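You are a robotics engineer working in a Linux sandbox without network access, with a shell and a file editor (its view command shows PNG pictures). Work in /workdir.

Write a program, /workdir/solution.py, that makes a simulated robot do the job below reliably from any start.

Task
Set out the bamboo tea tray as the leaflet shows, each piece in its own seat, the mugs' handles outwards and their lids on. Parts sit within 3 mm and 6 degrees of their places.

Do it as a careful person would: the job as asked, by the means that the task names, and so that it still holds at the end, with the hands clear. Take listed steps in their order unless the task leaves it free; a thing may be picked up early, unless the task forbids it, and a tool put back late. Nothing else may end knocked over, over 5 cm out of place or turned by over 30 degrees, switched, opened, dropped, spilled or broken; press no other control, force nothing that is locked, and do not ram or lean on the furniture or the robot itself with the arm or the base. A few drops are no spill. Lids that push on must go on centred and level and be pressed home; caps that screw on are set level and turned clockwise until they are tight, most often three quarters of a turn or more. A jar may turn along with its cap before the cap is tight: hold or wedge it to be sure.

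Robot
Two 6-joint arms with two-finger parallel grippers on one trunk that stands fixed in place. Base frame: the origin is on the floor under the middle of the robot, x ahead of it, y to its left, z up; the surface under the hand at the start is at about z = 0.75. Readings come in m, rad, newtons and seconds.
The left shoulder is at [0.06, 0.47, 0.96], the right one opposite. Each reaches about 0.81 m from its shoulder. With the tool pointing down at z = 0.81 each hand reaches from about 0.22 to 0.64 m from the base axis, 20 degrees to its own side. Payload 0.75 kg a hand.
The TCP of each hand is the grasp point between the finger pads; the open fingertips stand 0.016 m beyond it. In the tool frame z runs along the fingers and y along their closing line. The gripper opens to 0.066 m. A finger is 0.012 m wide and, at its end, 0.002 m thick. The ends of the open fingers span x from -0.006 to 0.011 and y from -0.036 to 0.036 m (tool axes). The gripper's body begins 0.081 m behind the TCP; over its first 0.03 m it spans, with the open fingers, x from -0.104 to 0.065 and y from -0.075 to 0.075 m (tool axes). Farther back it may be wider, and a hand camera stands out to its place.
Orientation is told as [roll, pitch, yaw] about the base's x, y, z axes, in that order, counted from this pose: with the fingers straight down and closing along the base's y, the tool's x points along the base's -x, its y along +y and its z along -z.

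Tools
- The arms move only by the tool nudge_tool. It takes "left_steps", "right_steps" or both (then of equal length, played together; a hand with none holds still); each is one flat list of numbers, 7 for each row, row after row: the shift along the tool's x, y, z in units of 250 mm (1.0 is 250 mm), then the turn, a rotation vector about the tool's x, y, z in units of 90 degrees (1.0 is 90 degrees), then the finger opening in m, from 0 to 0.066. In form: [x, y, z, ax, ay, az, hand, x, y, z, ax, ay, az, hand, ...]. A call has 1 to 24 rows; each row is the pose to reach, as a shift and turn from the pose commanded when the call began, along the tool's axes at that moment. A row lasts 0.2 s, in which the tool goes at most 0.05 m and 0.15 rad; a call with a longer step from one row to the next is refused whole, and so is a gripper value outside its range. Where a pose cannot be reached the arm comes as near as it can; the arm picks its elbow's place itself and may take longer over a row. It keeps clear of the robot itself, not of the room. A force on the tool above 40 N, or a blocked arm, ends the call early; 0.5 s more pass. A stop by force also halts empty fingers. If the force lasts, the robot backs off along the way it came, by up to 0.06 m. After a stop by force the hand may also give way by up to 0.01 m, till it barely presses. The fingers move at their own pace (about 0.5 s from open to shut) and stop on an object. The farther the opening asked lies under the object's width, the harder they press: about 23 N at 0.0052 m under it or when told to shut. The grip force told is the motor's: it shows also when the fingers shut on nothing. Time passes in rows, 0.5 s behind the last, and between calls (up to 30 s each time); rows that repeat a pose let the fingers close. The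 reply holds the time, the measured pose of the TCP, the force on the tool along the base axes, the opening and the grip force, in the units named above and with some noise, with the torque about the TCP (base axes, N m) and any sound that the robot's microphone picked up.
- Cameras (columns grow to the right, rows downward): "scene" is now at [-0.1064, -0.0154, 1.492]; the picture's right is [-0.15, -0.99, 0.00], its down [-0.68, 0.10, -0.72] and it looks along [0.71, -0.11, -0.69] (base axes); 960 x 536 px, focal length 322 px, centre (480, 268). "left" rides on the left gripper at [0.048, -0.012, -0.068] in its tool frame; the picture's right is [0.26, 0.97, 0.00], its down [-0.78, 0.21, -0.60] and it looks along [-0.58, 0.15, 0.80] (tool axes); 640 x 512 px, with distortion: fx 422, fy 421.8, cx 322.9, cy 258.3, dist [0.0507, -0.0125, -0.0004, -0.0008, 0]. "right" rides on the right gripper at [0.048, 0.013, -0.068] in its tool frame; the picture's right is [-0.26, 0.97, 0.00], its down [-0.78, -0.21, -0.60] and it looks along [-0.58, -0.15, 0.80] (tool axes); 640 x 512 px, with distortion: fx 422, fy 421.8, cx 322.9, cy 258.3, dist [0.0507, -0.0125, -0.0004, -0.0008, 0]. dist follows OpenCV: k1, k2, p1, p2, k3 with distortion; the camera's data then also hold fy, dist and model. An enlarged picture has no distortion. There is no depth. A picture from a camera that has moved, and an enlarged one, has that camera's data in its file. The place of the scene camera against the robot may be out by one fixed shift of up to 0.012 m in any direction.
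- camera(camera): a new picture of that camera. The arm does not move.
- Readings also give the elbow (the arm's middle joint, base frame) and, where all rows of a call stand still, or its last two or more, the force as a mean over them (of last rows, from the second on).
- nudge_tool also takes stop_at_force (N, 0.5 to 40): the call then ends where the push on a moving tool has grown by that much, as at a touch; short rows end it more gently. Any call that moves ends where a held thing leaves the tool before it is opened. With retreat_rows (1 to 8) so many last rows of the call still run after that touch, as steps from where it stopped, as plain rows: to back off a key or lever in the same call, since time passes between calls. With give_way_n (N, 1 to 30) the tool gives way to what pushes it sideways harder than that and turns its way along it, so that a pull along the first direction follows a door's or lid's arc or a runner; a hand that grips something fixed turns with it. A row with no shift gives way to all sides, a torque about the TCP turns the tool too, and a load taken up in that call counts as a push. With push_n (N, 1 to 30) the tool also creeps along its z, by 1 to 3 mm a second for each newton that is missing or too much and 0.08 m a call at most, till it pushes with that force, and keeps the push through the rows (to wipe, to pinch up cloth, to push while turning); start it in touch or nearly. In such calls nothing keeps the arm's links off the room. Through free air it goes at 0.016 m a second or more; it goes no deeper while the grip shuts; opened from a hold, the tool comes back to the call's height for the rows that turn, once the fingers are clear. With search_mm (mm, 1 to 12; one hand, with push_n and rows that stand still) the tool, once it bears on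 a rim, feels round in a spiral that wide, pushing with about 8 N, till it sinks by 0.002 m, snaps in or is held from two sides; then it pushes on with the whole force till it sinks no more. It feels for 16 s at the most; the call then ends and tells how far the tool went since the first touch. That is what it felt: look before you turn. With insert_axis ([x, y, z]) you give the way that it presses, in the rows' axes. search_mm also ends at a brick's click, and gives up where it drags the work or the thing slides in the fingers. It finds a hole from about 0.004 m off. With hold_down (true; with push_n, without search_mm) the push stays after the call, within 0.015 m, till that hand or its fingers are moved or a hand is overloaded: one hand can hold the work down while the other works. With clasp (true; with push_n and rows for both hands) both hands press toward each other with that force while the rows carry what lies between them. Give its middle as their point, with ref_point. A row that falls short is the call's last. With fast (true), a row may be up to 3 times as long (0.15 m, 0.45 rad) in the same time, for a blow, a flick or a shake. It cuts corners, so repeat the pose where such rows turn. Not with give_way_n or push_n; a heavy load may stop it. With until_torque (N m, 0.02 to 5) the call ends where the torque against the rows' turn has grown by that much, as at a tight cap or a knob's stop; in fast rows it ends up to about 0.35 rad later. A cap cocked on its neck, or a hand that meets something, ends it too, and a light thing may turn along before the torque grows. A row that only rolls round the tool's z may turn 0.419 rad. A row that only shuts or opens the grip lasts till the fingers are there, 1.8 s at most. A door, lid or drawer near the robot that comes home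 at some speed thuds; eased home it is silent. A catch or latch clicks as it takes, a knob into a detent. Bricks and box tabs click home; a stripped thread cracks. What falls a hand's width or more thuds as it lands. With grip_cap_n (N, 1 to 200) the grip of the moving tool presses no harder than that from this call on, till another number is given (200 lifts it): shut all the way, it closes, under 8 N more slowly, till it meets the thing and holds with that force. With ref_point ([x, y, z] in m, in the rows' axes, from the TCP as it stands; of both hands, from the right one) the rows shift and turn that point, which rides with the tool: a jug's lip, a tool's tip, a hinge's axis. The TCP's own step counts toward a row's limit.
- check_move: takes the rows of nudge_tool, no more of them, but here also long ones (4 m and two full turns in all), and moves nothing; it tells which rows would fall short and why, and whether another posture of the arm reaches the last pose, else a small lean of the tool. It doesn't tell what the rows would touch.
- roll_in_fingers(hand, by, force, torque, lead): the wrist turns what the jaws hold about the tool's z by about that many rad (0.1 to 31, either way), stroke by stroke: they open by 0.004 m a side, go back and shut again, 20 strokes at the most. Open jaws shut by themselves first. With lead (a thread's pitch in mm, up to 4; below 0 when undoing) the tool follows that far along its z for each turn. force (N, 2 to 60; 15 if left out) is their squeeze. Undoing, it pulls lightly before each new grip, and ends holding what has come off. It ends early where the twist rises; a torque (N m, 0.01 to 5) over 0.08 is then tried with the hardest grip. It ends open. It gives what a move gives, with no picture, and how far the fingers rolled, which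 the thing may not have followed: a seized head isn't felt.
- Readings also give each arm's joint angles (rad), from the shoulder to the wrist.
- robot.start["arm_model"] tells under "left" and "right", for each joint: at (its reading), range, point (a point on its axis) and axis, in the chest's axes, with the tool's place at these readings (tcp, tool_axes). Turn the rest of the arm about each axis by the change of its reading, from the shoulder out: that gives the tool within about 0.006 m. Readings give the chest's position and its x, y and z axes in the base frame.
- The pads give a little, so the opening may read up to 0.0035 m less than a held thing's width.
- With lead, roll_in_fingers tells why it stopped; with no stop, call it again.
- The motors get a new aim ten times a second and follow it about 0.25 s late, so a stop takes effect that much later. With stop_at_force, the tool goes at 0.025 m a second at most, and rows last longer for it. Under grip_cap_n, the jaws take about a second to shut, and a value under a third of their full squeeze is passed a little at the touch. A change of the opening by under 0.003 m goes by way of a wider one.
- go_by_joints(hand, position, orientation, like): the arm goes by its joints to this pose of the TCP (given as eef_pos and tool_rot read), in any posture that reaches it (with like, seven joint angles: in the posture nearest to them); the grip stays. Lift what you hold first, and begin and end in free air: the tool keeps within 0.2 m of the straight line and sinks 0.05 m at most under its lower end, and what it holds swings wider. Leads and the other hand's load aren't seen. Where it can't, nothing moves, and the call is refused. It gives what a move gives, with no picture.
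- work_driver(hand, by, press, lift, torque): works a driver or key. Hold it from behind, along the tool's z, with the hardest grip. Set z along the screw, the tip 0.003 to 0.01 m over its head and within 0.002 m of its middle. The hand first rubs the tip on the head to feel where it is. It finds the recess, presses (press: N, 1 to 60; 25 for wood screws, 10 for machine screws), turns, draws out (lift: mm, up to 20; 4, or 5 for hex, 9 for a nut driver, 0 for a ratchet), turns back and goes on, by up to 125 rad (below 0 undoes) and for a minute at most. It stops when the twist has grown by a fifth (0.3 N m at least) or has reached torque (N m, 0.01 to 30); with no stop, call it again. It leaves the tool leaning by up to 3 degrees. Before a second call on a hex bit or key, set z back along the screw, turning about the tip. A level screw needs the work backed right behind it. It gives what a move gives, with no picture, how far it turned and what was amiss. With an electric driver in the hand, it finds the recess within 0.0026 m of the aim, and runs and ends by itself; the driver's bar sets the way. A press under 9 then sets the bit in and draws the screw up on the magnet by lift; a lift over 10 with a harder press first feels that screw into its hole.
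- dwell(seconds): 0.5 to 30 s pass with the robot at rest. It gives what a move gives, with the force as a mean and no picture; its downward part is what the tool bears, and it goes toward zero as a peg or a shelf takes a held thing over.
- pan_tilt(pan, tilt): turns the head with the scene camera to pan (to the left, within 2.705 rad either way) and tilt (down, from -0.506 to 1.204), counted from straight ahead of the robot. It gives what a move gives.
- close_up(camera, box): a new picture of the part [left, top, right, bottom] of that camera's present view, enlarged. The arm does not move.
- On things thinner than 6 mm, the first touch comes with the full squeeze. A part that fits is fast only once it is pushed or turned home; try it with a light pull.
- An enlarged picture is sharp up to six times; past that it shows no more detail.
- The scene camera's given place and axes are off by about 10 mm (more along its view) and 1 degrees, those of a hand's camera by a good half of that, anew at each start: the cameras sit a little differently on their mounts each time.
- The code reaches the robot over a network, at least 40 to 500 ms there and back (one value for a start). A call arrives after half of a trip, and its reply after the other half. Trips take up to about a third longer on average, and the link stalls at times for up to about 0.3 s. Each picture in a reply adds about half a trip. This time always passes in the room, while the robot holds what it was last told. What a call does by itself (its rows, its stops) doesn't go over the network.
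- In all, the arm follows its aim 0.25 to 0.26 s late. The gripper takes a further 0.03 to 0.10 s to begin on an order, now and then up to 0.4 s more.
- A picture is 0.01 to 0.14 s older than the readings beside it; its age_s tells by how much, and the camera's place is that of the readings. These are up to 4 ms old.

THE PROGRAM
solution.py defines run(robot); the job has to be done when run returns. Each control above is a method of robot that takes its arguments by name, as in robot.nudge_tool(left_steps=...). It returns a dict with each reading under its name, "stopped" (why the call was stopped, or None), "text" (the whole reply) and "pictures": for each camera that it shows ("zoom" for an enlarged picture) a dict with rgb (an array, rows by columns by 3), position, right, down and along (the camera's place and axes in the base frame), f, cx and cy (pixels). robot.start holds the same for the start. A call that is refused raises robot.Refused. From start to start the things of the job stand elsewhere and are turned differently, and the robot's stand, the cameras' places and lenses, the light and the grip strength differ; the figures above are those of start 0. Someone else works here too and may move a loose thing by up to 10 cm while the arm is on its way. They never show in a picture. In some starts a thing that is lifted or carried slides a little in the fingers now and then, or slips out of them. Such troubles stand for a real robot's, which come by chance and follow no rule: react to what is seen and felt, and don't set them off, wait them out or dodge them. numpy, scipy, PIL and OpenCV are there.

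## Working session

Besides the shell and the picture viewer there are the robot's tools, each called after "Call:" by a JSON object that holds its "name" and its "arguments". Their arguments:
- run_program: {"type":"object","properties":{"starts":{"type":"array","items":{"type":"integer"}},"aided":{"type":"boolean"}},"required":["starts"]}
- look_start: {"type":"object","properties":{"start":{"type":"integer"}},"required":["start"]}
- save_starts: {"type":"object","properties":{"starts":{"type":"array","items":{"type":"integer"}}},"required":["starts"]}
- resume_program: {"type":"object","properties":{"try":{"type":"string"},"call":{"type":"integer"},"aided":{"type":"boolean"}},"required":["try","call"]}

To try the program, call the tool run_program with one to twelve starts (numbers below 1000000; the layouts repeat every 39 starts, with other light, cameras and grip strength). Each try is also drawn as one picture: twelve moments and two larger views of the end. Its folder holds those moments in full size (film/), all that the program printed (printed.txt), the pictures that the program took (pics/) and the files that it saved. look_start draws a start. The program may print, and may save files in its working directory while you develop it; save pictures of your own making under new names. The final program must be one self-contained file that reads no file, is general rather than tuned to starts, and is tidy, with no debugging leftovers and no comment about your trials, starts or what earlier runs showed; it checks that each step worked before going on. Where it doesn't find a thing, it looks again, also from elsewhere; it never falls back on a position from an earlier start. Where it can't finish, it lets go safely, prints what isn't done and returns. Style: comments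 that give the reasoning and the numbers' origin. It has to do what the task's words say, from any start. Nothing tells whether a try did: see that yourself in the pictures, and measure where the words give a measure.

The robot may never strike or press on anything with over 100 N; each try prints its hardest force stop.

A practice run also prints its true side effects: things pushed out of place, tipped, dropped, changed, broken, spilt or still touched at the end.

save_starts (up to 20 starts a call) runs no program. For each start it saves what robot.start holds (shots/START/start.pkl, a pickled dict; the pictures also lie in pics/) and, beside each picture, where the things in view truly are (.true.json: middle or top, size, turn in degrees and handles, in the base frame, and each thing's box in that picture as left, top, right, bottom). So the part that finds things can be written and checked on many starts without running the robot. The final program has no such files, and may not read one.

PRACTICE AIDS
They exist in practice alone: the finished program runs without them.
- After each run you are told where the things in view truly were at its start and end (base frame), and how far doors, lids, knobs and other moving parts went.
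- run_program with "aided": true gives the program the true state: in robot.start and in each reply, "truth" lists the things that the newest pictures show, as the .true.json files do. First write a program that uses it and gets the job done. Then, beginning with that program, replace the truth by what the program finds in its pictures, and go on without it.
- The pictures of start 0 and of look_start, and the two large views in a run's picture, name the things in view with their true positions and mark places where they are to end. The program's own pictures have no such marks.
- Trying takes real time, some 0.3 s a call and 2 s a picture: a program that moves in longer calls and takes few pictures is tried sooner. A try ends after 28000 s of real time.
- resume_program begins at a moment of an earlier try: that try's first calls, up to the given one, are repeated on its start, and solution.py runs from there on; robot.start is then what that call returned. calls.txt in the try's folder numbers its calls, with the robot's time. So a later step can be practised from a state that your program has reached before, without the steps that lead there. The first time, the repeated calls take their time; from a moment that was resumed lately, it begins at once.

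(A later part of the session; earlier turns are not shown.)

```bash
cd /workdir && cat src/o_job.py
```

```text
# --------------------------------------------------------------------------
# The job.
# --------------------------------------------------------------------------

def leaflet(tray):
    """The seats in the leaflet's order.  Within its steps those come first that others would bar."""
    organiser = Seat("organiser", tray, (*ORGANISER_POCKET, 6), 10, 0.6)
    sticks = [Seat("coffee stick" if x > 70 else "sugar stick", tray, (x, y, 17), 23, 0.7, (0, 8))
              for x, y in STICK_HOLES]
    dividers = [Seat("divider", organiser, (-0.3, y, 4), 36, 0.4, (0, 8, 16)) for y in DIVIDER_GROOVES]
    milk = [Seat("milk", tray, (x, y, 6), 10, 0.9) for x, y in MILK_POCKETS]
    cartons = [Seat(colour + " carton", organiser, (0, y, 4), 52, 0.7, (0, 8, 15, 22))
               for colour, y in (("red", 50), ("yellow", 0), ("green", -50))]
    spoons = [Seat("spoon", tray, (-50, y, 11), 8, 0.9) for y in SPOON_GROOVES]
    mugs = [Seat("mug", tray, (x, y, 8), 8, 0.9) for x, y in MUG_POCKETS[::-1]]
    infusers = [Seat("infuser", mug, (0, 0, 33), 52, 1.5) for mug in mugs]
    lids = [Seat("lid", infuser, (0, 0, 59), 5, 0.6) for infuser in infusers]
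    return [[organiser], sticks, dividers, milk, cartons, spoons, mugs, infusers, lids]


class Job:
    TRIES = 18  # for each seat; a route with relays takes up to three, and a search counts as much
    TIME = 8000  # seconds, some four times what the job takes
    PULL = 42 * MM  # of the 50 mm by which a thing may end out of place

    def __init__(self, robot):
        self.scene, self.rng = Scene(), np.random.default_rng(0)
        self.arms = self.scene.arms = [Arm(robot, self.scene.belief, side) for side in SIDES]
        self.eyes, self.moves = Eyes(robot, self.scene), Moves(robot, self.scene, self.rng)
        self.steps = leaflet(self.scene.tray)
        self.seats = [seat for step in self.steps for seat in step]
        self.tries = collections.Counter()

    def attempt(self, action, *args):
        """Does something, and tells whether that went without trouble."""
        try:
            action(*args)
        except Rethink:
            pass
        except Trouble:
            self.recover()
            return False
        return True

    def begin(self):
        for arm in self.arms:
            self.moves.resync(arm)
        self.eyes.open()
        self.eyes.survey()
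        for arm in self.arms:
            self.attempt(self.moves.calibrate, arm)
        self.scene.home = self.scene.tray.pose[:3, 3].copy()  # the hands have told where it truly is
        self.recover()
        for _ in range(3):
            self.attempt(self.draw_tray_nearer)

    def draw_tray_nearer(self):
        """Beyond x = 0.48 the tray's far seats are at the very end of the arms' reach.

        It is pinched by the rib between the spoons' grooves.  A piece that lies before it is
        touched so low that it slides along.
        """
        tray, home = self.scene.tray, self.scene.home
        pull = min(self.PULL - np.linalg.norm((home - tray.pose[:3, 3])[:2]), tray.pose[0, 3] - 0.44)
        if home[0] < 0.47 or pull < 8 * MM:
            return
        grips, terrain = grips_of(tray.kind), Terrain(self.scene)
        tools = tray.pose @ grips.poses
        costs = np.array([effort(side, tools, 40 * MM) + effort(side, shifted(tools, -pull * X), 40 * MM)
                          + terrain.crowding(side, tools, grips.openings[0]) for side in SIDES])
        if not np.isfinite(costs.min()):
            return
        side, grip = np.unravel_index(np.argmin(costs), costs.shape)
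        arm = self.arms[side]
        self.moves.make_way_for(arm, tray.middle)
        arm.opening = grips.openings[grip]
        self.moves.travel(arm, shifted(tools[grip], 40 * MM * Z))
        if not self.eyes.glance():
            raise Trouble("something has been moved")
        self.eyes.check(arm, tray)
        arm.glide([shifted(tray.pose @ grips.poses[grip], 12 * MM * Z)], Arm.APPROACH)
        self.eyes.check(arm, tray)
        tool = tray.pose @ grips.poses[grip]
        arm.reach_in(shifted(tool, 10 * MM * Z), tool)
        arm.set_fingers(0)
        if arm.width > grips.widths[grip] - 6 * MM:
            start = arm.pose
            arm.glide([shifted(start, -pull * X)], Arm.CREEP, free=False)
            # The tray's friction holds the hand back by some millimetres; they are asked for once more.
            behind = np.clip(pull + (arm.pose - start)[0, 3], 0, 8 * MM)
            arm.glide([shifted(start, -(pull + 0.7 * behind) * X)], Arm.CREEP, free=False)
            tray.local = shifted(tray.local, (arm.pose - start)[:3, 3] * [1, 1, 0])
            tray.loosen(tray.nudge(5.0))
        arm.let_go(grips.openings[grip])
        arm.glide([shifted(arm.pose, 30 * MM * Z)], Arm.APPROACH)
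        self.eyes.check(arm, tray)
        self.recover()

    def review(self):
        """Notes which seats are filled.  A mug can still be turned, till it carries something."""
        for seat in self.seats:
            piece = seat.piece
            loaded = any(other.piece for other in self.seats if other.base is seat)
            if not (piece and piece.lodged and seat.carrier() and (piece.name != "mug" or loaded)):
                seat.piece = next(filter(seat.holds, self.scene.pieces), None)
                if piece:
                    piece.lodged = False
            if seat.piece:
                seat.lodge()

    def loose(self, kind):
        seated = [seat.piece for seat in self.seats]
        return [piece for piece in self.scene.pieces if piece.kind is kind and piece not in seated]

    def next_route(self, seats):
        """The cheapest route of a loose piece to the first of some seats that has one."""
        held = [arm.held for arm in self.arms if arm.held]
        for seat in seats:
            routes = [Route(self.scene, piece, seat, self.rng) for piece in self.loose(seat.kind)
                      if piece.known and (piece in held if held else piece.merit >= SURE and not piece.toppled)]
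            legs = [(route, leg) for route in routes for leg in [route.first_leg()] if leg]
            if legs:
                return min(legs, key=lambda pair: pair[1].cost)
        return None

    def clearing_route(self, seats):
        """The route aside of a piece that bars another's way; that of a later step may leave its seat."""
        scene = self.scene
        kept = [seat.piece for seat in self.seats[:self.seats.index(seats[-1])]]
        for seat, piece in ((seat, piece) for seat in seats for piece in self.loose(seat.kind) if piece.known):
            ends = np.array([piece.middle, seat.pose()[:3, 3]])
            gaps = {other: distances(other.kind.solids, apply(inv(other.pose), ends)).min()
                    for other in scene.pieces
                    if other.known and other is not piece and other not in kept and not other.kind.is_slim}
            near = sorted((other for other in gaps if gaps[other] < 0.13), key=gaps.get)
            if not near or not Route(scene, piece, seat, self.rng, near).first_leg():
                continue
            for other in near[::-1]:  # those stay that do no harm
                fewer = [each for each in near if each is not other]
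                if fewer and Route(scene, piece, seat, self.rng, fewer).first_leg():
                    near = fewer
            found = self.route_aside(sorted(near, key=lambda each: -each.middle[2]), piece.middle)
            if found:
                return found
        return None

    def uncovering_route(self, seats):
        """The route aside of a piece that may hide one that no look has found; tall and far ones hide most."""
        if all(piece.known for seat in seats for piece in self.loose(seat.kind)):
            return None
        shadows = {piece: (piece.middle[2] - TABLE_Z) * piece.kind.girth * piece.middle[0]
                   for piece in self.scene.pieces
                   if piece.known and not (piece.handled or piece.lodged or piece.kind.is_slim)}
        return self.route_aside(sorted(shadows, key=shadows.get, reverse=True))

    def route_aside(self, pieces, point=None):
        """The route of the first of some pieces that can be taken away from a point, or from where it is."""
        for piece in pieces:
            route = Route(self.scene, piece, Aside(piece.middle if point is None else point), self.rng)
            leg = route.first_leg()
            if leg:
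                return route, leg
        return None

    def set_down(self, arm):
        """Lowers what a hand holds onto a low and roomy spot near it, just as it hangs, and lets go."""
        count, terrain, hand = 1500, Terrain(self.scene, [arm.held]), hand_points(arm.side, round(arm.width, 2))
        skin = apply(inv(arm.pose) @ arm.held.pose, arm.held.kind.skin)
        shifts = self.rng.normal(0, 0.14, (count, 3)) * [1, 1, 0]
        tools = shifted(np.tile(arm.pose, (count, 1, 1)), shifts)
        tools[:, :3, :3] = about(2, self.rng.uniform(-0.6, 0.6, count)) @ arm.pose[:3, :3]
        room = terrain.headroom(tools, np.vstack([skin, hand[::4]]))
        tools[:, 2, 3] -= room[:, 2] - 2 * MM
        fall = spread_over(tools, skin)[..., 2].min(axis=1) - TABLE_Z
        cost = (effort(arm.side, tools, 40 * MM) + 5 * np.linalg.norm(shifts, axis=1) + fall / (4 * MM)
                + 2 * (room[:, 4] < room[:, 2] - 3 * MM) + 10 * self.scene.brink(tools[:, :3, 3]))
        cost[~self.scene.open_ground.ravel()[terrain.cells(tools[:, :3, 3])]] = np.inf
        if not np.isfinite(cost.min()):
            return
        tool = tools[np.argmin(cost)]
        self.moves.make_way_for(arm, tool[:3, 3])
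        self.moves.travel(arm, shifted(tool, 30 * MM * Z))
        # It may not hang as thought, so the hand goes down till it is held up, by some 10 N at most.
        for _ in range(14):
            goal = shifted(arm.pose, -8 * MM * Z)
            if terrain.headroom(goal[None], hand)[0, 2] < 0:
                break
            arm.glide([goal], 1.5 * Arm.CREEP, free=False)
            if arm.miss(goal)[2] < -4.5 * MM:
                break
        self.release(arm)

    @staticmethod
    def release(arm):
        if arm.held:
            arm.held.forget()
        arm.let_go(arm.width + 2 * FINGER_GAP)

    def back_off(self, arm):
        """Lifts a hand clear of the deepest seat, and parks it unless it still holds a piece."""
        if arm.has_lost_it() or not arm.held and not arm.opening:
            self.release(arm)
        if not self.moves.is_parked(arm):
            arm.move(hoisted(arm, arm.pose, min(arm.pose[2, 3] + 0.06, 0.92)), Arm.APPROACH, free=False)
        if not arm.held:
            return self.moves.park(arm)
        arm.held.loosen(arm.held.nudge(3.0))
        with contextlib.suppress(arm.robot.Refused):
            arm.jump(arm.joints - [0, 0.03, 0, 0, 0, 0])
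        if self.eyes.check(arm, arm.held) is False:
            self.set_down(arm)
            self.moves.park(arm)

    def recover(self):
        """After trouble: backs both hands off and looks at everything anew."""
        for arm in sorted(self.arms, key=lambda arm: bool(arm.held)):
            for _ in range(3):
                with contextlib.suppress(Trouble):
                    self.back_off(arm)
                    break
        self.eyes.survey()

    def empty_hands(self):
        for arm in self.arms:
            if arm.held:
                self.attempt(self.set_down, arm)
        self.recover()

    def work(self):
        """Fills the seats in the leaflet's order, as far as they can be filled."""
        while max(arm.time for arm in self.arms) < self.TIME:
            self.review()
            wanted = [[seat for seat in step
                       if not seat.piece and seat.carrier() and self.tries[seat] < self.TRIES]
                      for step in self.steps]
            seats = next(filter(None, wanted), None)
            if not seats:
                return
            empty = not any(arm.held for arm in self.arms)
            if empty and any(seat.carrier().misses > 1 for seat in seats):
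                self.tries.update(seats)
                if self.attempt(self.inspect) and not all(seat.carrier() for seat in seats):
                    continue
            found = self.next_route(seats)
            if not found and empty and self.tries[seats[0]] >= 3:  # not before a look from close by
                found = self.clearing_route(seats) or self.uncovering_route(seats)
            if not found:
                self.tries.update(3 * seats)
                self.empty_hands()
                self.attempt(self.moves.hunt, [piece for seat in seats for piece in self.loose(seat.kind)])
                continue
            route, leg = found
            self.tries[route.seat if route.seat in seats else seats[0]] += 1
            for seat in self.seats:
                if seat.piece is route.piece:
                    seat.piece = None
            if not self.attempt(Carry(self.moves, self.eyes, route).run, leg):
                route.piece.tried_grips.append(leg.grip)
                if route.holder:  # twice in trouble with the same hold
                    self.empty_hands()
            elif route.seat not in seats:
                self.recover()

    def inspect(self):
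        """Looks over the tray from all sides, and gives up the pieces that most looks miss in their seats."""
        votes, filled = collections.Counter(), [seat for seat in self.seats if seat.piece]
        for x, y in ((70, 127), (75, 30), (75, -35), (60, -128), (-62, -96), (-50, 0), (-62, 96)):
            view = self.moves.vantage(apply(self.scene.tray.pose, np.array([x, y, 40]) * MM), self.arms)
            if view:
                for seat in filled:
                    seat.piece.misses = 0
                    seat.piece.loosen(seat.piece.nudge(1.0))
                verdicts = self.scene.observe(view)
                for seat in filled:
                    if verdicts.get(seat.piece) or seat.piece.misses:
                        votes[seat] += 1 if verdicts[seat.piece] and seat.holds(seat.piece) else -1
                        seat.lodge()
        for seat in filled:
            if votes[seat] < -1:
                for piece in self.scene.pieces:
                    if piece.parent is seat.piece:
                        piece.put(piece.pose, piece.nudge(2.0), beside=self.scene.tray)
                seat.piece.forget()
                seat.piece = None
        self.recover()
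        self.review()
        return votes

    def finish(self):
        """Leaves the hands empty and clear, and tells what is not done."""
        if any(arm.held for arm in self.arms):
            self.empty_hands()
        for arm in self.arms:
            if not self.moves.is_parked(arm):
                self.attempt(self.moves.park, arm)
        self.review()
        for seat in self.seats:
            if not seat.piece:
                print(f"Not done: a {seat.kind.name} is not in its seat.")


def run(robot):
    job = Job(robot)
    try:
        job.begin()
    except Trouble as trouble:
        print(f"Nothing is done: {trouble}.")
        return
    for _ in range(3):
        job.work()
        if job.attempt(job.inspect) and all(seat.piece for seat in job.seats):
            break
        job.tries.clear()
    job.finish()
```

Call:
{"name": "run_program", "arguments": {"starts": [20,21,22,23,24,25,26,27,28,29,30,31], "aided": false}}

```text
start 20: the program ran to its end; ended at 1927 s after 1046 calls; force stops 0; side effects: none; picture: runs/018_start20/film.png
truly, at the start (base frame, m): bamboo tea tray middle [0.44, -0.095, 0.77], turned -90.0 degrees; infuser mug middle [0.581, 0.305, 0.801], turned -82.0 degrees; tea infuser middle [0.445, 0.326, 0.79], turned 8.0 degrees; wooden mug lid middle [0.344, 0.291, 0.772], turned 81.0 degrees; tray spoon middle [0.52, 0.402, 0.756], turned 102.0 degrees; infuser mug middle [0.546, 0.146, 0.801], turned 0.0 degrees; tea infuser middle [0.427, 0.146, 0.79], turned -90.0 degrees; wooden mug lid middle [0.257, 0.151, 0.77], turned -151.0 degrees; tray spoon middle [0.282, 0.377, 0.756], turned 92.0 degrees; tea organiser middle [0.54, -0.412, 0.778], turned -90.0 degrees; divider middle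 [0.385, -0.322, 0.784], turned -90.0 degrees; milk portion middle [0.385, -0.43, 0.771], turned -90.0 degrees; divider middle [0.385, -0.372, 0.784], turned -90.0 degrees; milk portion middle [0.385, -0.5, 0.771], turned -90.0 degrees; breakfast tea carton middle [0.465, -0.412, 0.79], turned -90.0 degrees; masala tea carton middle [0.465, -0.49, 0.79], turned -90.0 degrees
truly, at the end (base frame, m): bamboo tea tray middle [0.44, -0.095, 0.77], turned -90.0 degrees; infuser mug middle [0.378, 0.017, 0.801], turned 90.0 degrees; tea infuser middle [0.377, -0.194, 0.823], turned 98.0 degrees; wooden mug lid middle [0.378, -0.194, 0.863], turned 154.0 degrees; tray spoon middle [0.39, -0.119, 0.767], turned -90.0 degrees; infuser mug middle [0.377, -0.208, 0.801], turned -90.0 degrees; tea infuser middle [0.378, 0.0, 0.823], turned 54.0 degrees; wooden mug lid middle [0.379, 0.0, 0.863], turned -32.0 degrees; tray spoon middle [0.39, -0.072, 0.767], turned -90.0 degrees; tea organiser middle [0.516, -0.099, 0.776], turned 90.0 degrees; divider middle [0.516, -0.124, 0.786], turned 90.0 degrees; milk portion middle [0.53, -0.223, 0.769], turned -61.0 degrees; divider middle [0.516, -0.075, 0.786], turned 90.0 degrees; milk portion middle [0.472, -0.224, 0.769], turned -61.0 degrees; breakfast tea carton middle [0.516, -0.05, 0.792], turned 90.0 degrees; masala tea carton middle [0.516, -0.099, 0.792], turned 89.0 degrees

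start 21: the program ran to its end; ended at 2048 s after 1169 calls; force stops 0; side effects: none; picture: runs/018_start21/film.png
truly, at the start (base frame, m): bamboo tea tray middle [0.44, 0.055, 0.77], turned -90.0 degrees; infuser mug middle [0.546, 0.514, 0.793], turned -148.0 degrees; tea infuser middle [0.349, 0.407, 0.79], turned -6.0 degrees; wooden mug lid middle [0.309, 0.525, 0.764], turned -110.0 degrees; tray spoon middle [0.243, 0.32, 0.756], turned 165.0 degrees; infuser mug middle [0.601, 0.294, 0.801], turned -7.0 degrees; tea infuser middle [0.437, 0.283, 0.79], turned -63.0 degrees; wooden mug lid middle [0.262, 0.124, 0.764], turned -132.0 degrees; tray spoon middle [0.515, 0.372, 0.771], turned -90.0 degrees; tea organiser middle [0.54, -0.262, 0.778], turned -90.0 degrees; divider middle [0.385, -0.172, 0.784], turned -90.0 degrees; milk portion middle [0.283, -0.406, 0.767], turned -52.0 degrees; divider middle [0.385, -0.222, 0.784], turned -90.0 degrees; milk portion middle [0.385, -0.35, 0.771], turned -90.0 degrees; breakfast tea carton middle [0.465, -0.262, 0.79], turned -90.0 degrees; masala tea carton middle [0.604, -0.051, 0.782], turned -143.0 degrees
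truly, at the end (base frame, m): bamboo tea tray middle [0.44, 0.054, 0.77], turned -90.0 degrees; infuser mug middle [0.38, 0.166, 0.801], turned 90.0 degrees; tea infuser middle [0.379, -0.039, 0.823], turned 99.0 degrees; wooden mug lid middle [0.38, -0.039, 0.863], turned 39.0 degrees; tray spoon middle [0.39, 0.031, 0.767], turned -90.0 degrees; infuser mug middle [0.379, -0.057, 0.801], turned -90.0 degrees; tea infuser middle [0.38, 0.149, 0.823], turned -91.0 degrees; wooden mug lid middle [0.379, 0.15, 0.863], turned 3.0 degrees; tray spoon middle [0.39, 0.078, 0.767], turned -90.0 degrees; tea organiser middle [0.515, 0.05, 0.776], turned -90.0 degrees; divider middle [0.515, 0.075, 0.786], turned -90.0 degrees; milk portion middle [0.472, -0.074, 0.769], turned -3.0 degrees; divider middle [0.515, 0.024, 0.786], turned 90.0 degrees; milk portion middle [0.531, -0.074, 0.769], turned 58.0 degrees; breakfast tea carton middle [0.515, 0.098, 0.792], turned -90.0 degrees; masala tea carton middle [0.515, 0.048, 0.792], turned -91.0 degrees

start 22: the program ran to its end; ended at 3202 s after 1371 calls; force stops 0; side effects: none; picture: runs/018_start22/film.png
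truly, at the start (base frame, m): bamboo tea tray middle [0.44, 0.005, 0.77], turned -90.0 degrees; infuser mug middle [0.571, 0.516, 0.793], turned -60.0 degrees; tea infuser middle [0.43, 0.5, 0.782], turned -127.0 degrees; wooden mug lid middle [0.312, 0.452, 0.769], turned 104.0 degrees; tray spoon middle [0.355, 0.322, 0.771], turned -90.0 degrees; infuser mug middle [0.621, 0.248, 0.799], turned 162.0 degrees; tea infuser middle [0.427, 0.246, 0.79], turned -90.0 degrees; wooden mug lid middle [0.255, 0.253, 0.77], turned 90.0 degrees; tray spoon middle [0.515, 0.322, 0.771], turned -90.0 degrees; tea organiser middle [0.54, -0.312, 0.778], turned -90.0 degrees; divider middle [0.385, -0.222, 0.784], turned -90.0 degrees; milk portion middle [0.276, -0.011, 0.763], turned -178.0 degrees; divider middle [0.385, -0.272, 0.784], turned -90.0 degrees; milk portion middle [0.385, -0.4, 0.771], turned -90.0 degrees; breakfast tea carton middle [0.261, -0.499, 0.782], turned -147.0 degrees; masala tea carton middle [0.465, -0.39, 0.79], turned -90.0 degrees
truly, at the end (base frame, m): bamboo tea tray middle [0.44, 0.005, 0.77], turned -90.0 degrees; infuser mug middle [0.377, -0.107, 0.801], turned -90.0 degrees; tea infuser middle [0.377, 0.101, 0.823], turned 162.0 degrees; wooden mug lid middle [0.377, 0.101, 0.863], turned 91.0 degrees; tray spoon middle [0.391, -0.02, 0.767], turned -91.0 degrees; infuser mug middle [0.378, 0.117, 0.801], turned 90.0 degrees; tea infuser middle [0.376, -0.088, 0.823], turned 46.0 degrees; wooden mug lid middle [0.375, -0.088, 0.863], turned 178.0 degrees; tray spoon middle [0.389, 0.031, 0.767], turned -90.0 degrees; tea organiser middle [0.514, 0.002, 0.776], turned 90.0 degrees; divider middle [0.514, 0.027, 0.786], turned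 90.0 degrees; milk portion middle [0.473, -0.123, 0.769], turned -103.0 degrees; divider middle [0.514, -0.023, 0.786], turned 90.0 degrees; milk portion middle [0.53, -0.122, 0.769], turned 77.0 degrees; breakfast tea carton middle [0.514, 0.051, 0.792], turned 90.0 degrees; masala tea carton middle [0.513, 0.001, 0.792], turned 90.0 degrees
SystemError: time limit

start 23: the program ran to its end; ended at 3201 s after 1354 calls; force stops 0; side effects: none; picture: runs/018_start23/film.png
truly, at the start (base frame, m): bamboo tea tray middle [0.44, 0.005, 0.77], turned -90.0 degrees; infuser mug middle [0.55, 0.397, 0.801], turned 1.0 degrees; tea infuser middle [0.275, 0.397, 0.79], turned -26.0 degrees; wooden mug lid middle [0.357, 0.52, 0.764], turned 154.0 degrees; tray spoon middle [0.549, 0.486, 0.756], turned 72.0 degrees; infuser mug middle [0.643, 0.268, 0.793], turned -99.0 degrees; tea infuser middle [0.265, 0.139, 0.782], turned 174.0 degrees; wooden mug lid middle [0.332, 0.241, 0.772], turned -89.0 degrees; tray spoon middle [0.52, 0.32, 0.771], turned -89.0 degrees; tea organiser middle [0.54, -0.312, 0.778], turned -90.0 degrees; divider middle [0.385, -0.222, 0.784], turned -90.0 degrees; milk portion middle [0.228, -0.427, 0.766], turned 89.0 degrees; divider middle [0.385, -0.272, 0.784], turned -90.0 degrees; milk portion middle [0.385, -0.4, 0.771], turned -90.0 degrees; breakfast tea carton middle [0.465, -0.312, 0.79], turned -90.0 degrees; masala tea carton middle [0.465, -0.39, 0.79], turned -90.0 degrees
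truly, at the end (base frame, m): bamboo tea tray middle [0.44, 0.005, 0.77], turned -90.0 degrees; infuser mug middle [0.378, 0.117, 0.801], turned 90.0 degrees; tea infuser middle [0.376, 0.099, 0.823], turned -113.0 degrees; wooden mug lid middle [0.376, -0.088, 0.863], turned -71.0 degrees; tray spoon middle [0.392, -0.018, 0.767], turned -90.0 degrees; infuser mug middle [0.378, -0.105, 0.801], turned -90.0 degrees; tea infuser middle [0.377, -0.087, 0.823], turned -21.0 degrees; wooden mug lid middle [0.375, 0.098, 0.863], turned -89.0 degrees; tray spoon middle [0.388, 0.031, 0.767], turned -90.0 degrees; tea organiser middle [0.515, 0.001, 0.776], turned 90.0 degrees; milk portion middle [0.228, -0.427, 0.766], turned 89.0 degrees; divider middle [0.515, -0.024, 0.786], turned 91.0 degrees; milk portion middle [0.53, -0.123, 0.769], turned 43.0 degrees; breakfast tea carton middle [0.514, 0.051, 0.792], turned 91.0 degrees; masala tea carton middle [0.514, -0.001, 0.792], turned 91.0 degrees; mint tea carton middle [0.516, -0.048, 0.792], turned 91.0 degrees
SystemError: time limit

start 24: the program ran to its end; ended at 3203 s after 1396 calls; force stops 2, the hardest at 40 N; side effects: none; picture: runs/018_start24/film.png
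truly, at the start (base frame, m): bamboo tea tray middle [0.59, 0.055, 0.77], turned -90.0 degrees; infuser mug middle [0.71, 0.508, 0.798], turned -150.0 degrees; tea infuser middle [0.577, 0.448, 0.79], turned -90.0 degrees; wooden mug lid middle [0.426, 0.481, 0.772], turned 174.0 degrees; tray spoon middle [0.505, 0.372, 0.771], turned -90.0 degrees; infuser mug middle [0.791, 0.271, 0.793], turned -83.0 degrees; tea infuser middle [0.59, 0.289, 0.79], turned -7.0 degrees; wooden mug lid middle [0.552, 0.566, 0.764], turned -157.0 degrees; tray spoon middle [0.7, 0.319, 0.768], turned -3.0 degrees; tea organiser middle [0.69, -0.262, 0.778], turned -90.0 degrees; divider middle [0.535, -0.172, 0.784], turned -90.0 degrees; milk portion middle [0.535, -0.28, 0.771], turned -90.0 degrees; divider middle [0.535, -0.222, 0.784], turned -90.0 degrees; milk portion middle [0.443, -0.439, 0.763], turned -172.0 degrees; breakfast tea carton middle [0.615, -0.262, 0.79], turned -90.0 degrees; masala tea carton middle [0.615, -0.34, 0.79], turned -90.0 degrees
truly, at the end (base frame, m): bamboo tea tray middle [0.551, 0.06, 0.77], turned -90.0 degrees; infuser mug middle [0.489, -0.053, 0.801], turned -90.0 degrees; tea infuser middle [0.49, -0.037, 0.823], turned -48.0 degrees; wooden mug lid middle [0.49, -0.037, 0.863], turned -68.0 degrees; tray spoon middle [0.502, 0.084, 0.767], turned -91.0 degrees; infuser mug middle [0.49, 0.172, 0.801], turned 90.0 degrees; tea infuser middle [0.489, 0.156, 0.823], turned -175.0 degrees; wooden mug lid middle [0.49, 0.157, 0.863], turned 157.0 degrees; tray spoon middle [0.503, 0.036, 0.767], turned -90.0 degrees; tea organiser middle [0.627, 0.055, 0.776], turned 90.0 degrees; divider middle [0.627, 0.08, 0.786], turned 90.0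 degrees; milk portion middle [0.64, -0.069, 0.769], turned 33.0 degrees; divider middle [0.627, 0.03, 0.786], turned 90.0 degrees; milk portion middle [0.582, -0.068, 0.769], turned -56.0 degrees; breakfast tea carton middle [0.627, 0.106, 0.792], turned 90.0 degrees; masala tea carton middle [0.627, 0.055, 0.792], turned -90.0 degrees
SystemError: time limit

start 25: the program ran to its end; ended at 2123 s after 1048 calls; force stops 0; side effects: none; picture: runs/018_start25/film.png
truly, at the start (base frame, m): bamboo tea tray middle [0.44, 0.055, 0.77], turned -90.0 degrees; infuser mug middle [0.546, 0.552, 0.776], turned -158.0 degrees; tea infuser middle [0.461, 0.591, 0.782], turned 165.0 degrees; wooden mug lid middle [0.252, 0.193, 0.764], turned -153.0 degrees; tray spoon middle [0.248, 0.054, 0.756], turned -14.0 degrees; infuser mug middle [0.641, 0.309, 0.793], turned -78.0 degrees; tea infuser middle [0.427, 0.296, 0.79], turned -90.0 degrees; wooden mug lid middle [0.272, 0.467, 0.772], turned -27.0 degrees; tray spoon middle [0.515, 0.372, 0.771], turned -90.0 degrees; tea organiser middle [0.54, -0.262, 0.778], turned -90.0 degrees; divider middle [0.385, -0.172, 0.784], turned -90.0 degrees; milk portion middle [0.262, -0.428, 0.763], turned 63.0 degrees; divider middle [0.385, -0.222, 0.784], turned -90.0 degrees; milk portion middle [0.385, -0.35, 0.771], turned -90.0 degrees; breakfast tea carton middle [0.465, -0.262, 0.79], turned -90.0 degrees; masala tea carton middle [0.465, -0.34, 0.79], turned -90.0 degrees
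truly, at the end (base frame, m): bamboo tea tray middle [0.44, 0.052, 0.77], turned -90.0 degrees; infuser mug middle [0.378, 0.163, 0.801], turned 90.0 degrees; tea infuser middle [0.378, 0.147, 0.823], turned 108.0 degrees; wooden mug lid middle [0.379, 0.146, 0.863], turned 146.0 degrees; tray spoon middle [0.39, 0.027, 0.767], turned -90.0 degrees; infuser mug middle [0.378, -0.062, 0.801], turned -90.0 degrees; tea infuser middle [0.379, -0.048, 0.823], turned 82.0 degrees; wooden mug lid middle [0.379, -0.05, 0.863], turned 121.0 degrees; tray spoon middle [0.39, 0.077, 0.767], turned -90.0 degrees; tea organiser middle [0.514, 0.048, 0.776], turned -90.0 degrees; divider middle [0.515, 0.073, 0.786], turned -90.0 degrees; milk portion middle [0.53, -0.075, 0.769], turned -120.0 degrees; divider middle [0.514, 0.023, 0.786], turned 90.0 degrees; milk portion middle [0.472, -0.075, 0.769], turned 44.0 degrees; breakfast tea carton middle [0.513, 0.096, 0.792], turned -89.0 degrees; masala tea carton middle [0.515, 0.046, 0.792], turned 90.0 degrees

start 26: the program ran to its end; ended at 2355 s after 1500 calls; force stops 0; side effects: none; picture: runs/018_start26/film.png
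truly, at the start (base frame, m): bamboo tea tray middle [0.49, 0.055, 0.77], turned -90.0 degrees; infuser mug middle [0.558, 0.445, 0.801], turned -9.0 degrees; tea infuser middle [0.338, 0.278, 0.79], turned -97.0 degrees; wooden mug lid middle [0.303, 0.49, 0.769], turned -44.0 degrees; tray spoon middle [0.405, 0.372, 0.771], turned -90.0 degrees; infuser mug middle [0.701, 0.308, 0.79], turned 22.0 degrees; tea infuser middle [0.477, 0.296, 0.79], turned -90.0 degrees; wooden mug lid middle [0.314, 0.185, 0.764], turned 85.0 degrees; tray spoon middle [0.562, 0.549, 0.756], turned -125.0 degrees; tea organiser middle [0.59, -0.262, 0.778], turned -90.0 degrees; divider middle [0.435, -0.172, 0.784], turned -90.0 degrees; milk portion middle [0.435, -0.28, 0.771], turned -90.0 degrees; divider middle [0.435, -0.222, 0.784], turned -90.0 degrees; milk portion middle [0.343, -0.424, 0.763], turned -130.0 degrees; breakfast tea carton middle [0.515, -0.262, 0.79], turned -90.0 degrees; masala tea carton middle [0.515, -0.34, 0.79], turned -90.0 degrees
truly, at the end (base frame, m): bamboo tea tray middle [0.449, 0.061, 0.77], turned -91.0 degrees; infuser mug middle [0.387, -0.051, 0.801], turned -91.0 degrees; tea infuser middle [0.388, -0.037, 0.823], turned 81.0 degrees; wooden mug lid middle [0.389, -0.038, 0.863], turned 43.0 degrees; tray spoon middle [0.399, 0.087, 0.767], turned -92.0 degrees; infuser mug middle [0.389, 0.175, 0.801], turned 89.0 degrees; tea infuser middle [0.39, 0.159, 0.823], turned -135.0 degrees; wooden mug lid middle [0.391, 0.159, 0.863], turned 70.0 degrees; tray spoon middle [0.399, 0.037, 0.767], turned -92.0 degrees; tea organiser middle [0.524, 0.055, 0.776], turned -91.0 degrees; divider middle [0.523, 0.03, 0.786], turned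 -91.0 degrees; milk portion middle [0.478, -0.068, 0.769], turned 60.0 degrees; divider middle [0.525, 0.08, 0.786], turned -91.0 degrees; milk portion middle [0.538, -0.069, 0.769], turned 49.0 degrees; breakfast tea carton middle [0.525, 0.103, 0.792], turned -91.0 degrees; masala tea carton middle [0.523, 0.053, 0.792], turned 89.0 degrees

start 27: the program ran to its end; ended at 277 s after 147 calls; force stops 0; side effects: none; picture: runs/018_start27/film.png
truly, at the start (base frame, m): bamboo tea tray middle [0.49, 0.005, 0.77], turned -90.0 degrees; infuser mug middle [0.634, 0.537, 0.793], turned 121.0 degrees; tea infuser middle [0.43, 0.524, 0.782], turned -32.0 degrees; wooden mug lid middle [0.324, 0.438, 0.772], turned -120.0 degrees; tray spoon middle [0.296, 0.315, 0.759], turned 165.0 degrees; infuser mug middle [0.596, 0.246, 0.801], turned 0.0 degrees; tea infuser middle [0.289, 0.071, 0.782], turned 134.0 degrees; wooden mug lid middle [0.437, 0.383, 0.772], turned 56.0 degrees; tray spoon middle [0.467, 0.264, 0.764], turned -93.0 degrees; tea organiser middle [0.59, -0.312, 0.778], turned -90.0 degrees; divider middle [0.435, -0.222, 0.784], turned -90.0 degrees; milk portion middle [0.435, -0.33, 0.771], turned -90.0 degrees; divider middle [0.435, -0.272, 0.784], turned -90.0 degrees; milk portion middle [0.435, -0.4, 0.771], turned -90.0 degrees; breakfast tea carton middle [0.323, -0.484, 0.782], turned 70.0 degrees; masala tea carton middle [0.515, -0.39, 0.79], turned -90.0 degrees
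truly, at the end (base frame, m): bamboo tea tray middle [0.545, -0.006, 0.77], turned -92.0 degrees; infuser mug middle [0.634, 0.537, 0.793], turned 121.0 degrees; tea infuser middle [0.43, 0.524, 0.782], turned -32.0 degrees; wooden mug lid middle [0.324, 0.438, 0.772], turned -120.0 degrees; tray spoon middle [0.296, 0.315, 0.759], turned 165.0 degrees; infuser mug middle [0.596, 0.246, 0.801], turned 0.0 degrees; tea infuser middle [0.289, 0.071, 0.782], turned 134.0 degrees; wooden mug lid middle [0.437, 0.383, 0.772], turned 56.0 degrees; tray spoon middle [0.467, 0.264, 0.764], turned -93.0 degrees; tea organiser middle [0.62, -0.012, 0.776], turned -92.0 degrees; divider middle [0.435, -0.222, 0.784], turned -90.0 degrees; milk portion middle [0.435, -0.33, 0.771], turned -90.0 degrees; divider middle [0.435, -0.272, 0.784], turned -90.0 degrees; milk portion middle [0.435, -0.4, 0.771], turned -90.0 degrees; breakfast tea carton middle [0.323, -0.484, 0.782], turned 70.0 degrees; mint tea carton middle [0.319, -0.039, 0.782], turned -113.0 degrees
ValueError: zero-size array to reduction operation minimum which has no identity

start 28: the program ran to its end; ended at 2016 s after 1140 calls; force stops 0; side effects: none; picture: runs/018_start28/film.png
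truly, at the start (base frame, m): bamboo tea tray middle [0.44, 0.005, 0.77], turned -90.0 degrees; infuser mug middle [0.64, 0.24, 0.793], turned 90.0 degrees; tea infuser middle [0.444, 0.415, 0.79], turned -129.0 degrees; wooden mug lid middle [0.325, 0.398, 0.772], turned -90.0 degrees; tray spoon middle [0.282, 0.073, 0.756], turned 1.0 degrees; infuser mug middle [0.306, 0.277, 0.801], turned 5.0 degrees; tea infuser middle [0.427, 0.246, 0.79], turned -90.0 degrees; wooden mug lid middle [0.365, 0.528, 0.764], turned 126.0 degrees; tray spoon middle [0.551, 0.41, 0.762], turned -153.0 degrees; tea organiser middle [0.54, -0.312, 0.778], turned -90.0 degrees; divider middle [0.385, -0.222, 0.784], turned -90.0 degrees; milk portion middle [0.385, -0.33, 0.771], turned -90.0 degrees; divider middle [0.385, -0.272, 0.784], turned -90.0 degrees; milk portion middle [0.304, -0.514, 0.763], turned 121.0 degrees; breakfast tea carton middle [0.465, -0.312, 0.79], turned -90.0 degrees; masala tea carton middle [0.465, -0.39, 0.79], turned -90.0 degrees
truly, at the end (base frame, m): bamboo tea tray middle [0.44, 0.005, 0.77], turned -90.0 degrees; infuser mug middle [0.38, 0.116, 0.801], turned 86.0 degrees; tea infuser middle [0.378, -0.094, 0.823], turned 5.0 degrees; wooden mug lid middle [0.379, 0.101, 0.863], turned -125.0 degrees; tray spoon middle [0.39, 0.028, 0.767], turned -90.0 degrees; infuser mug middle [0.378, -0.108, 0.801], turned -90.0 degrees; tea infuser middle [0.379, 0.1, 0.823], turned -107.0 degrees; wooden mug lid middle [0.377, -0.095, 0.863], turned -158.0 degrees; tray spoon middle [0.391, -0.021, 0.767], turned -90.0 degrees; tea organiser middle [0.515, 0.0, 0.776], turned 90.0 degrees; divider middle [0.515, 0.024, 0.786], turned 90.0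 degrees; milk portion middle [0.472, -0.123, 0.769], turned -74.0 degrees; divider middle [0.515, -0.026, 0.786], turned 90.0 degrees; milk portion middle [0.529, -0.124, 0.769], turned -75.0 degrees; breakfast tea carton middle [0.517, 0.049, 0.792], turned 90.0 degrees; masala tea carton middle [0.515, -0.002, 0.792], turned 90.0 degrees

start 29: the program ran to its end; ended at 1817 s after 1030 calls; force stops 0; side effects: none; picture: runs/018_start29/film.png
truly, at the start (base frame, m): bamboo tea tray middle [0.44, 0.055, 0.77], turned -90.0 degrees; infuser mug middle [0.577, 0.581, 0.793], turned -26.0 degrees; tea infuser middle [0.402, 0.526, 0.782], turned 36.0 degrees; wooden mug lid middle [0.266, 0.485, 0.772], turned 174.0 degrees; tray spoon middle [0.355, 0.372, 0.771], turned -90.0 degrees; infuser mug middle [0.549, 0.296, 0.801], turned 170.0 degrees; tea infuser middle [0.427, 0.296, 0.79], turned -90.0 degrees; wooden mug lid middle [0.269, 0.295, 0.772], turned 146.0 degrees; tray spoon middle [0.583, 0.424, 0.761], turned 79.0 degrees; tea organiser middle [0.54, -0.262, 0.778], turned -90.0 degrees; divider middle [0.385, -0.172, 0.784], turned -90.0 degrees; milk portion middle [0.385, -0.28, 0.771], turned -90.0 degrees; divider middle [0.385, -0.222, 0.784], turned -90.0 degrees; milk portion middle [0.385, -0.35, 0.771], turned -90.0 degrees; breakfast tea carton middle [0.465, -0.262, 0.79], turned -90.0 degrees; masala tea carton middle [0.465, -0.34, 0.79], turned -90.0 degrees
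truly, at the end (base frame, m): bamboo tea tray middle [0.44, 0.055, 0.77], turned -90.0 degrees; infuser mug middle [0.377, -0.057, 0.801], turned -90.0 degrees; tea infuser middle [0.378, 0.147, 0.823], turned 7.0 degrees; wooden mug lid middle [0.374, -0.043, 0.863], turned -21.0 degrees; tray spoon middle [0.391, 0.078, 0.767], turned -90.0 degrees; infuser mug middle [0.379, 0.165, 0.801], turned 90.0 degrees; tea infuser middle [0.375, -0.042, 0.823], turned 27.0 degrees; wooden mug lid middle [0.378, 0.147, 0.863], turned 144.0 degrees; tray spoon middle [0.39, 0.03, 0.767], turned -90.0 degrees; tea organiser middle [0.515, 0.051, 0.776], turned -90.0 degrees; divider middle [0.514, 0.075, 0.786], turned -90.0 degrees; milk portion middle [0.471, -0.073, 0.769], turned 44.0 degrees; divider middle [0.515, 0.025, 0.786], turned 90.0 degrees; milk portion middle [0.53, -0.072, 0.769], turned 132.0 degrees; breakfast tea carton middle [0.514, 0.1, 0.792], turned 90.0 degrees; masala tea carton middle [0.515, 0.049, 0.792], turned 90.0 degrees

start 30: the program ran to its end; ended at 307 s after 157 calls; force stops 0; side effects: none; picture: runs/018_start30/film.png
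truly, at the start (base frame, m): bamboo tea tray middle [0.49, 0.105, 0.77], turned -90.0 degrees; infuser mug middle [0.586, 0.514, 0.801], turned -48.0 degrees; tea infuser middle [0.519, 0.642, 0.782], turned -28.0 degrees; wooden mug lid middle [0.328, 0.489, 0.772], turned -150.0 degrees; tray spoon middle [0.405, 0.422, 0.771], turned -90.0 degrees; infuser mug middle [0.596, 0.346, 0.801], turned 0.0 degrees; tea infuser middle [0.477, 0.346, 0.79], turned -90.0 degrees; wooden mug lid middle [0.358, 0.32, 0.772], turned 93.0 degrees; tray spoon middle [0.565, 0.422, 0.771], turned -90.0 degrees; tea organiser middle [0.59, -0.212, 0.778], turned -90.0 degrees; divider middle [0.435, -0.122, 0.784], turned -90.0 degrees; milk portion middle [0.435, -0.23, 0.771], turned -90.0 degrees; divider middle [0.435, -0.172, 0.784], turned -90.0 degrees; milk portion middle [0.435, -0.3, 0.771], turned -90.0 degrees; breakfast tea carton middle [0.515, -0.212, 0.79], turned -90.0 degrees; masala tea carton middle [0.515, -0.29, 0.79], turned -90.0 degrees
truly, at the end (base frame, m): bamboo tea tray middle [0.553, 0.102, 0.77], turned -91.0 degrees; infuser mug middle [0.586, 0.514, 0.801], turned -48.0 degrees; tea infuser middle [0.519, 0.642, 0.782], turned -28.0 degrees; wooden mug lid middle [0.328, 0.489, 0.772], turned -150.0 degrees; tray spoon middle [0.405, 0.422, 0.771], turned -90.0 degrees; infuser mug middle [0.596, 0.346, 0.801], turned 0.0 degrees; tea infuser middle [0.477, 0.346, 0.79], turned -90.0 degrees; wooden mug lid middle [0.358, 0.32, 0.772], turned 93.0 degrees; tray spoon middle [0.565, 0.422, 0.771], turned -90.0 degrees; tea organiser middle [0.628, 0.095, 0.776], turned -91.0 degrees; divider middle [0.435, -0.122, 0.784], turned -90.0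 degrees; milk portion middle [0.435, -0.23, 0.771], turned -90.0 degrees; divider middle [0.435, -0.172, 0.784], turned -90.0 degrees; milk portion middle [0.435, -0.3, 0.771], turned -90.0 degrees; breakfast tea carton middle [0.515, -0.212, 0.79], turned -90.0 degrees; masala tea carton middle [0.515, -0.29, 0.79], turned -90.0 degrees
ValueError: zero-size array to reduction operation minimum which has no identity

start 31: the program ran to its end; ended at 1625 s after 963 calls; force stops 0; side effects: none; picture: runs/018_start31/film.png
truly, at the start (base frame, m): bamboo tea tray middle [0.44, 0.005, 0.77], turned -90.0 degrees; infuser mug middle [0.563, 0.412, 0.801], turned 129.0 degrees; tea infuser middle [0.39, 0.401, 0.79], turned -163.0 degrees; wooden mug lid middle [0.407, 0.508, 0.764], turned 74.0 degrees; tray spoon middle [0.249, 0.291, 0.756], turned -177.0 degrees; infuser mug middle [0.647, 0.254, 0.793], turned 90.0 degrees; tea infuser middle [0.456, 0.244, 0.79], turned -61.0 degrees; wooden mug lid middle [0.247, 0.429, 0.768], turned -5.0 degrees; tray spoon middle [0.515, 0.322, 0.771], turned -90.0 degrees; tea organiser middle [0.54, -0.312, 0.778], turned -90.0 degrees; divider middle [0.385, -0.222, 0.784], turned -90.0 degrees; milk portion middle [0.305, -0.504, 0.763], turned 116.0 degrees; divider middle [0.385, -0.272, 0.784], turned -90.0 degrees; milk portion middle [0.274, -0.149, 0.763], turned -158.0 degrees; breakfast tea carton middle [0.603, -0.065, 0.782], turned 173.0 degrees; masala tea carton middle [0.465, -0.39, 0.79], turned -90.0 degrees
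truly, at the end (base frame, m): bamboo tea tray middle [0.44, 0.005, 0.77], turned -90.0 degrees; infuser mug middle [0.378, -0.106, 0.801], turned -90.0 degrees; tea infuser middle [0.377, -0.09, 0.823], turned -13.0 degrees; wooden mug lid middle [0.375, 0.103, 0.863], turned 26.0 degrees; tray spoon middle [0.39, -0.018, 0.767], turned -90.0 degrees; infuser mug middle [0.377, 0.118, 0.801], turned 90.0 degrees; tea infuser middle [0.376, 0.103, 0.823], turned -75.0 degrees; wooden mug lid middle [0.375, -0.089, 0.863], turned 144.0 degrees; tray spoon middle [0.391, 0.029, 0.767], turned -90.0 degrees; tea organiser middle [0.516, 0.001, 0.776], turned 90.0 degrees; divider middle [0.515, 0.026, 0.786], turned 90.0 degrees; milk portion middle [0.53, -0.123, 0.769], turned 40.0 degrees; divider middle [0.516, -0.025, 0.786], turned 90.0 degrees; milk portion middle [0.472, -0.123, 0.769], turned 156.0 degrees; breakfast tea carton middle [0.517, 0.051, 0.792], turned -91.0 degrees; masala tea carton middle [0.517, 0.001, 0.792], turned 89.0 degrees
```

```bash
cd /workdir && cp -r src tmp/src_018 && for s in 27 30; do echo "=== $s"; tail -30 runs/018_start$s/log.txt | cut -c1-220; done
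```

```text
=== 27
 275.9 c147   see 147_zoom tra:0.98 org:0.90 rigmat:0.79 div:0.92 mug:0.97 lefmat:0.71
 275.9 c147  check organiser True 0.90  toseat [-0.1 -0.1  0.3  0.1  0.3  0.1] 
 275.9 c147 SEATED #...................
 275.9 c147 Traceback (most recent call last):
  File "solution.py", line 3478, in run
    mode(_Robot(robot))
    ~~~~^^^^^^^^^^^^^^^
  File "<string>", line 3, in mode
  File "solution.py", line 3339, in run
    job.work()
    ~~~~~~~~^^
  File "solution.py", line 3273, in work
    found = self.next_route(seats)
  File "solution.py", line 3376, in g
    try: r = f(self, *a, **k)
             ~^^^^^^^^^^^^^^^
  File "solution.py", line 3150, in next_route
    legs = [(route, leg) for route in routes for leg in [route.first_leg()] if leg]
                                                         ~~~~~~~~~~~~~~~^^
  File "solution.py", line 2502, in first_leg
    passed = self.handover(side, pick[side], onward[taker] + grips.costs,
                           best.cost if best else 30)
  File "solution.py", line 2450, in handover
    for column in np.argsort(costs.min(axis=0))[:25]:
                             ~~~~~~~~~^^^^^^^^
    return umr_minimum(a, axis, None, out, keepdims, initial, where)
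ValueError: zero-size array to reduction operation minimum which has no identity

 275.9 c147 END cpu 84
=== 30
 306.0 c157   see 157_zoom tra:0.98 org:0.87 rigmat:0.87 lefmat:0.98 mug:0.96 div:0.92
 306.0 c157  check organiser True 0.87  toseat [-0.1 -0.5  0.2  0.  -1.   0.1] 
 306.0 c157 SEATED #...................
 306.0 c157 Traceback (most recent call last):
  File "solution.py", line 3478, in run
    mode(_Robot(robot))
    ~~~~^^^^^^^^^^^^^^^
  File "<string>", line 3, in mode
  File "solution.py", line 3339, in run
    job.work()
    ~~~~~~~~^^
  File "solution.py", line 3273, in work
    found = self.next_route(seats)
  File "solution.py", line 3376, in g
    try: r = f(self, *a, **k)
             ~^^^^^^^^^^^^^^^
  File "solution.py", line 3150, in next_route
    legs = [(route, leg) for route in routes for leg in [route.first_leg()] if leg]
                                                         ~~~~~~~~~~~~~~~^^
  File "solution.py", line 2502, in first_leg
    passed = self.handover(side, pick[side], onward[taker] + grips.costs,
                           best.cost if best else 30)
  File "solution.py", line 2450, in handover
    for column in np.argsort(costs.min(axis=0))[:25]:
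                             ~~~~~~~~~^^^^^^^^
    return umr_minimum(a, axis, None, out, keepdims, initial, where)
ValueError: zero-size array to reduction operation minimum which has no identity

 306.0 c157 END cpu 86
```

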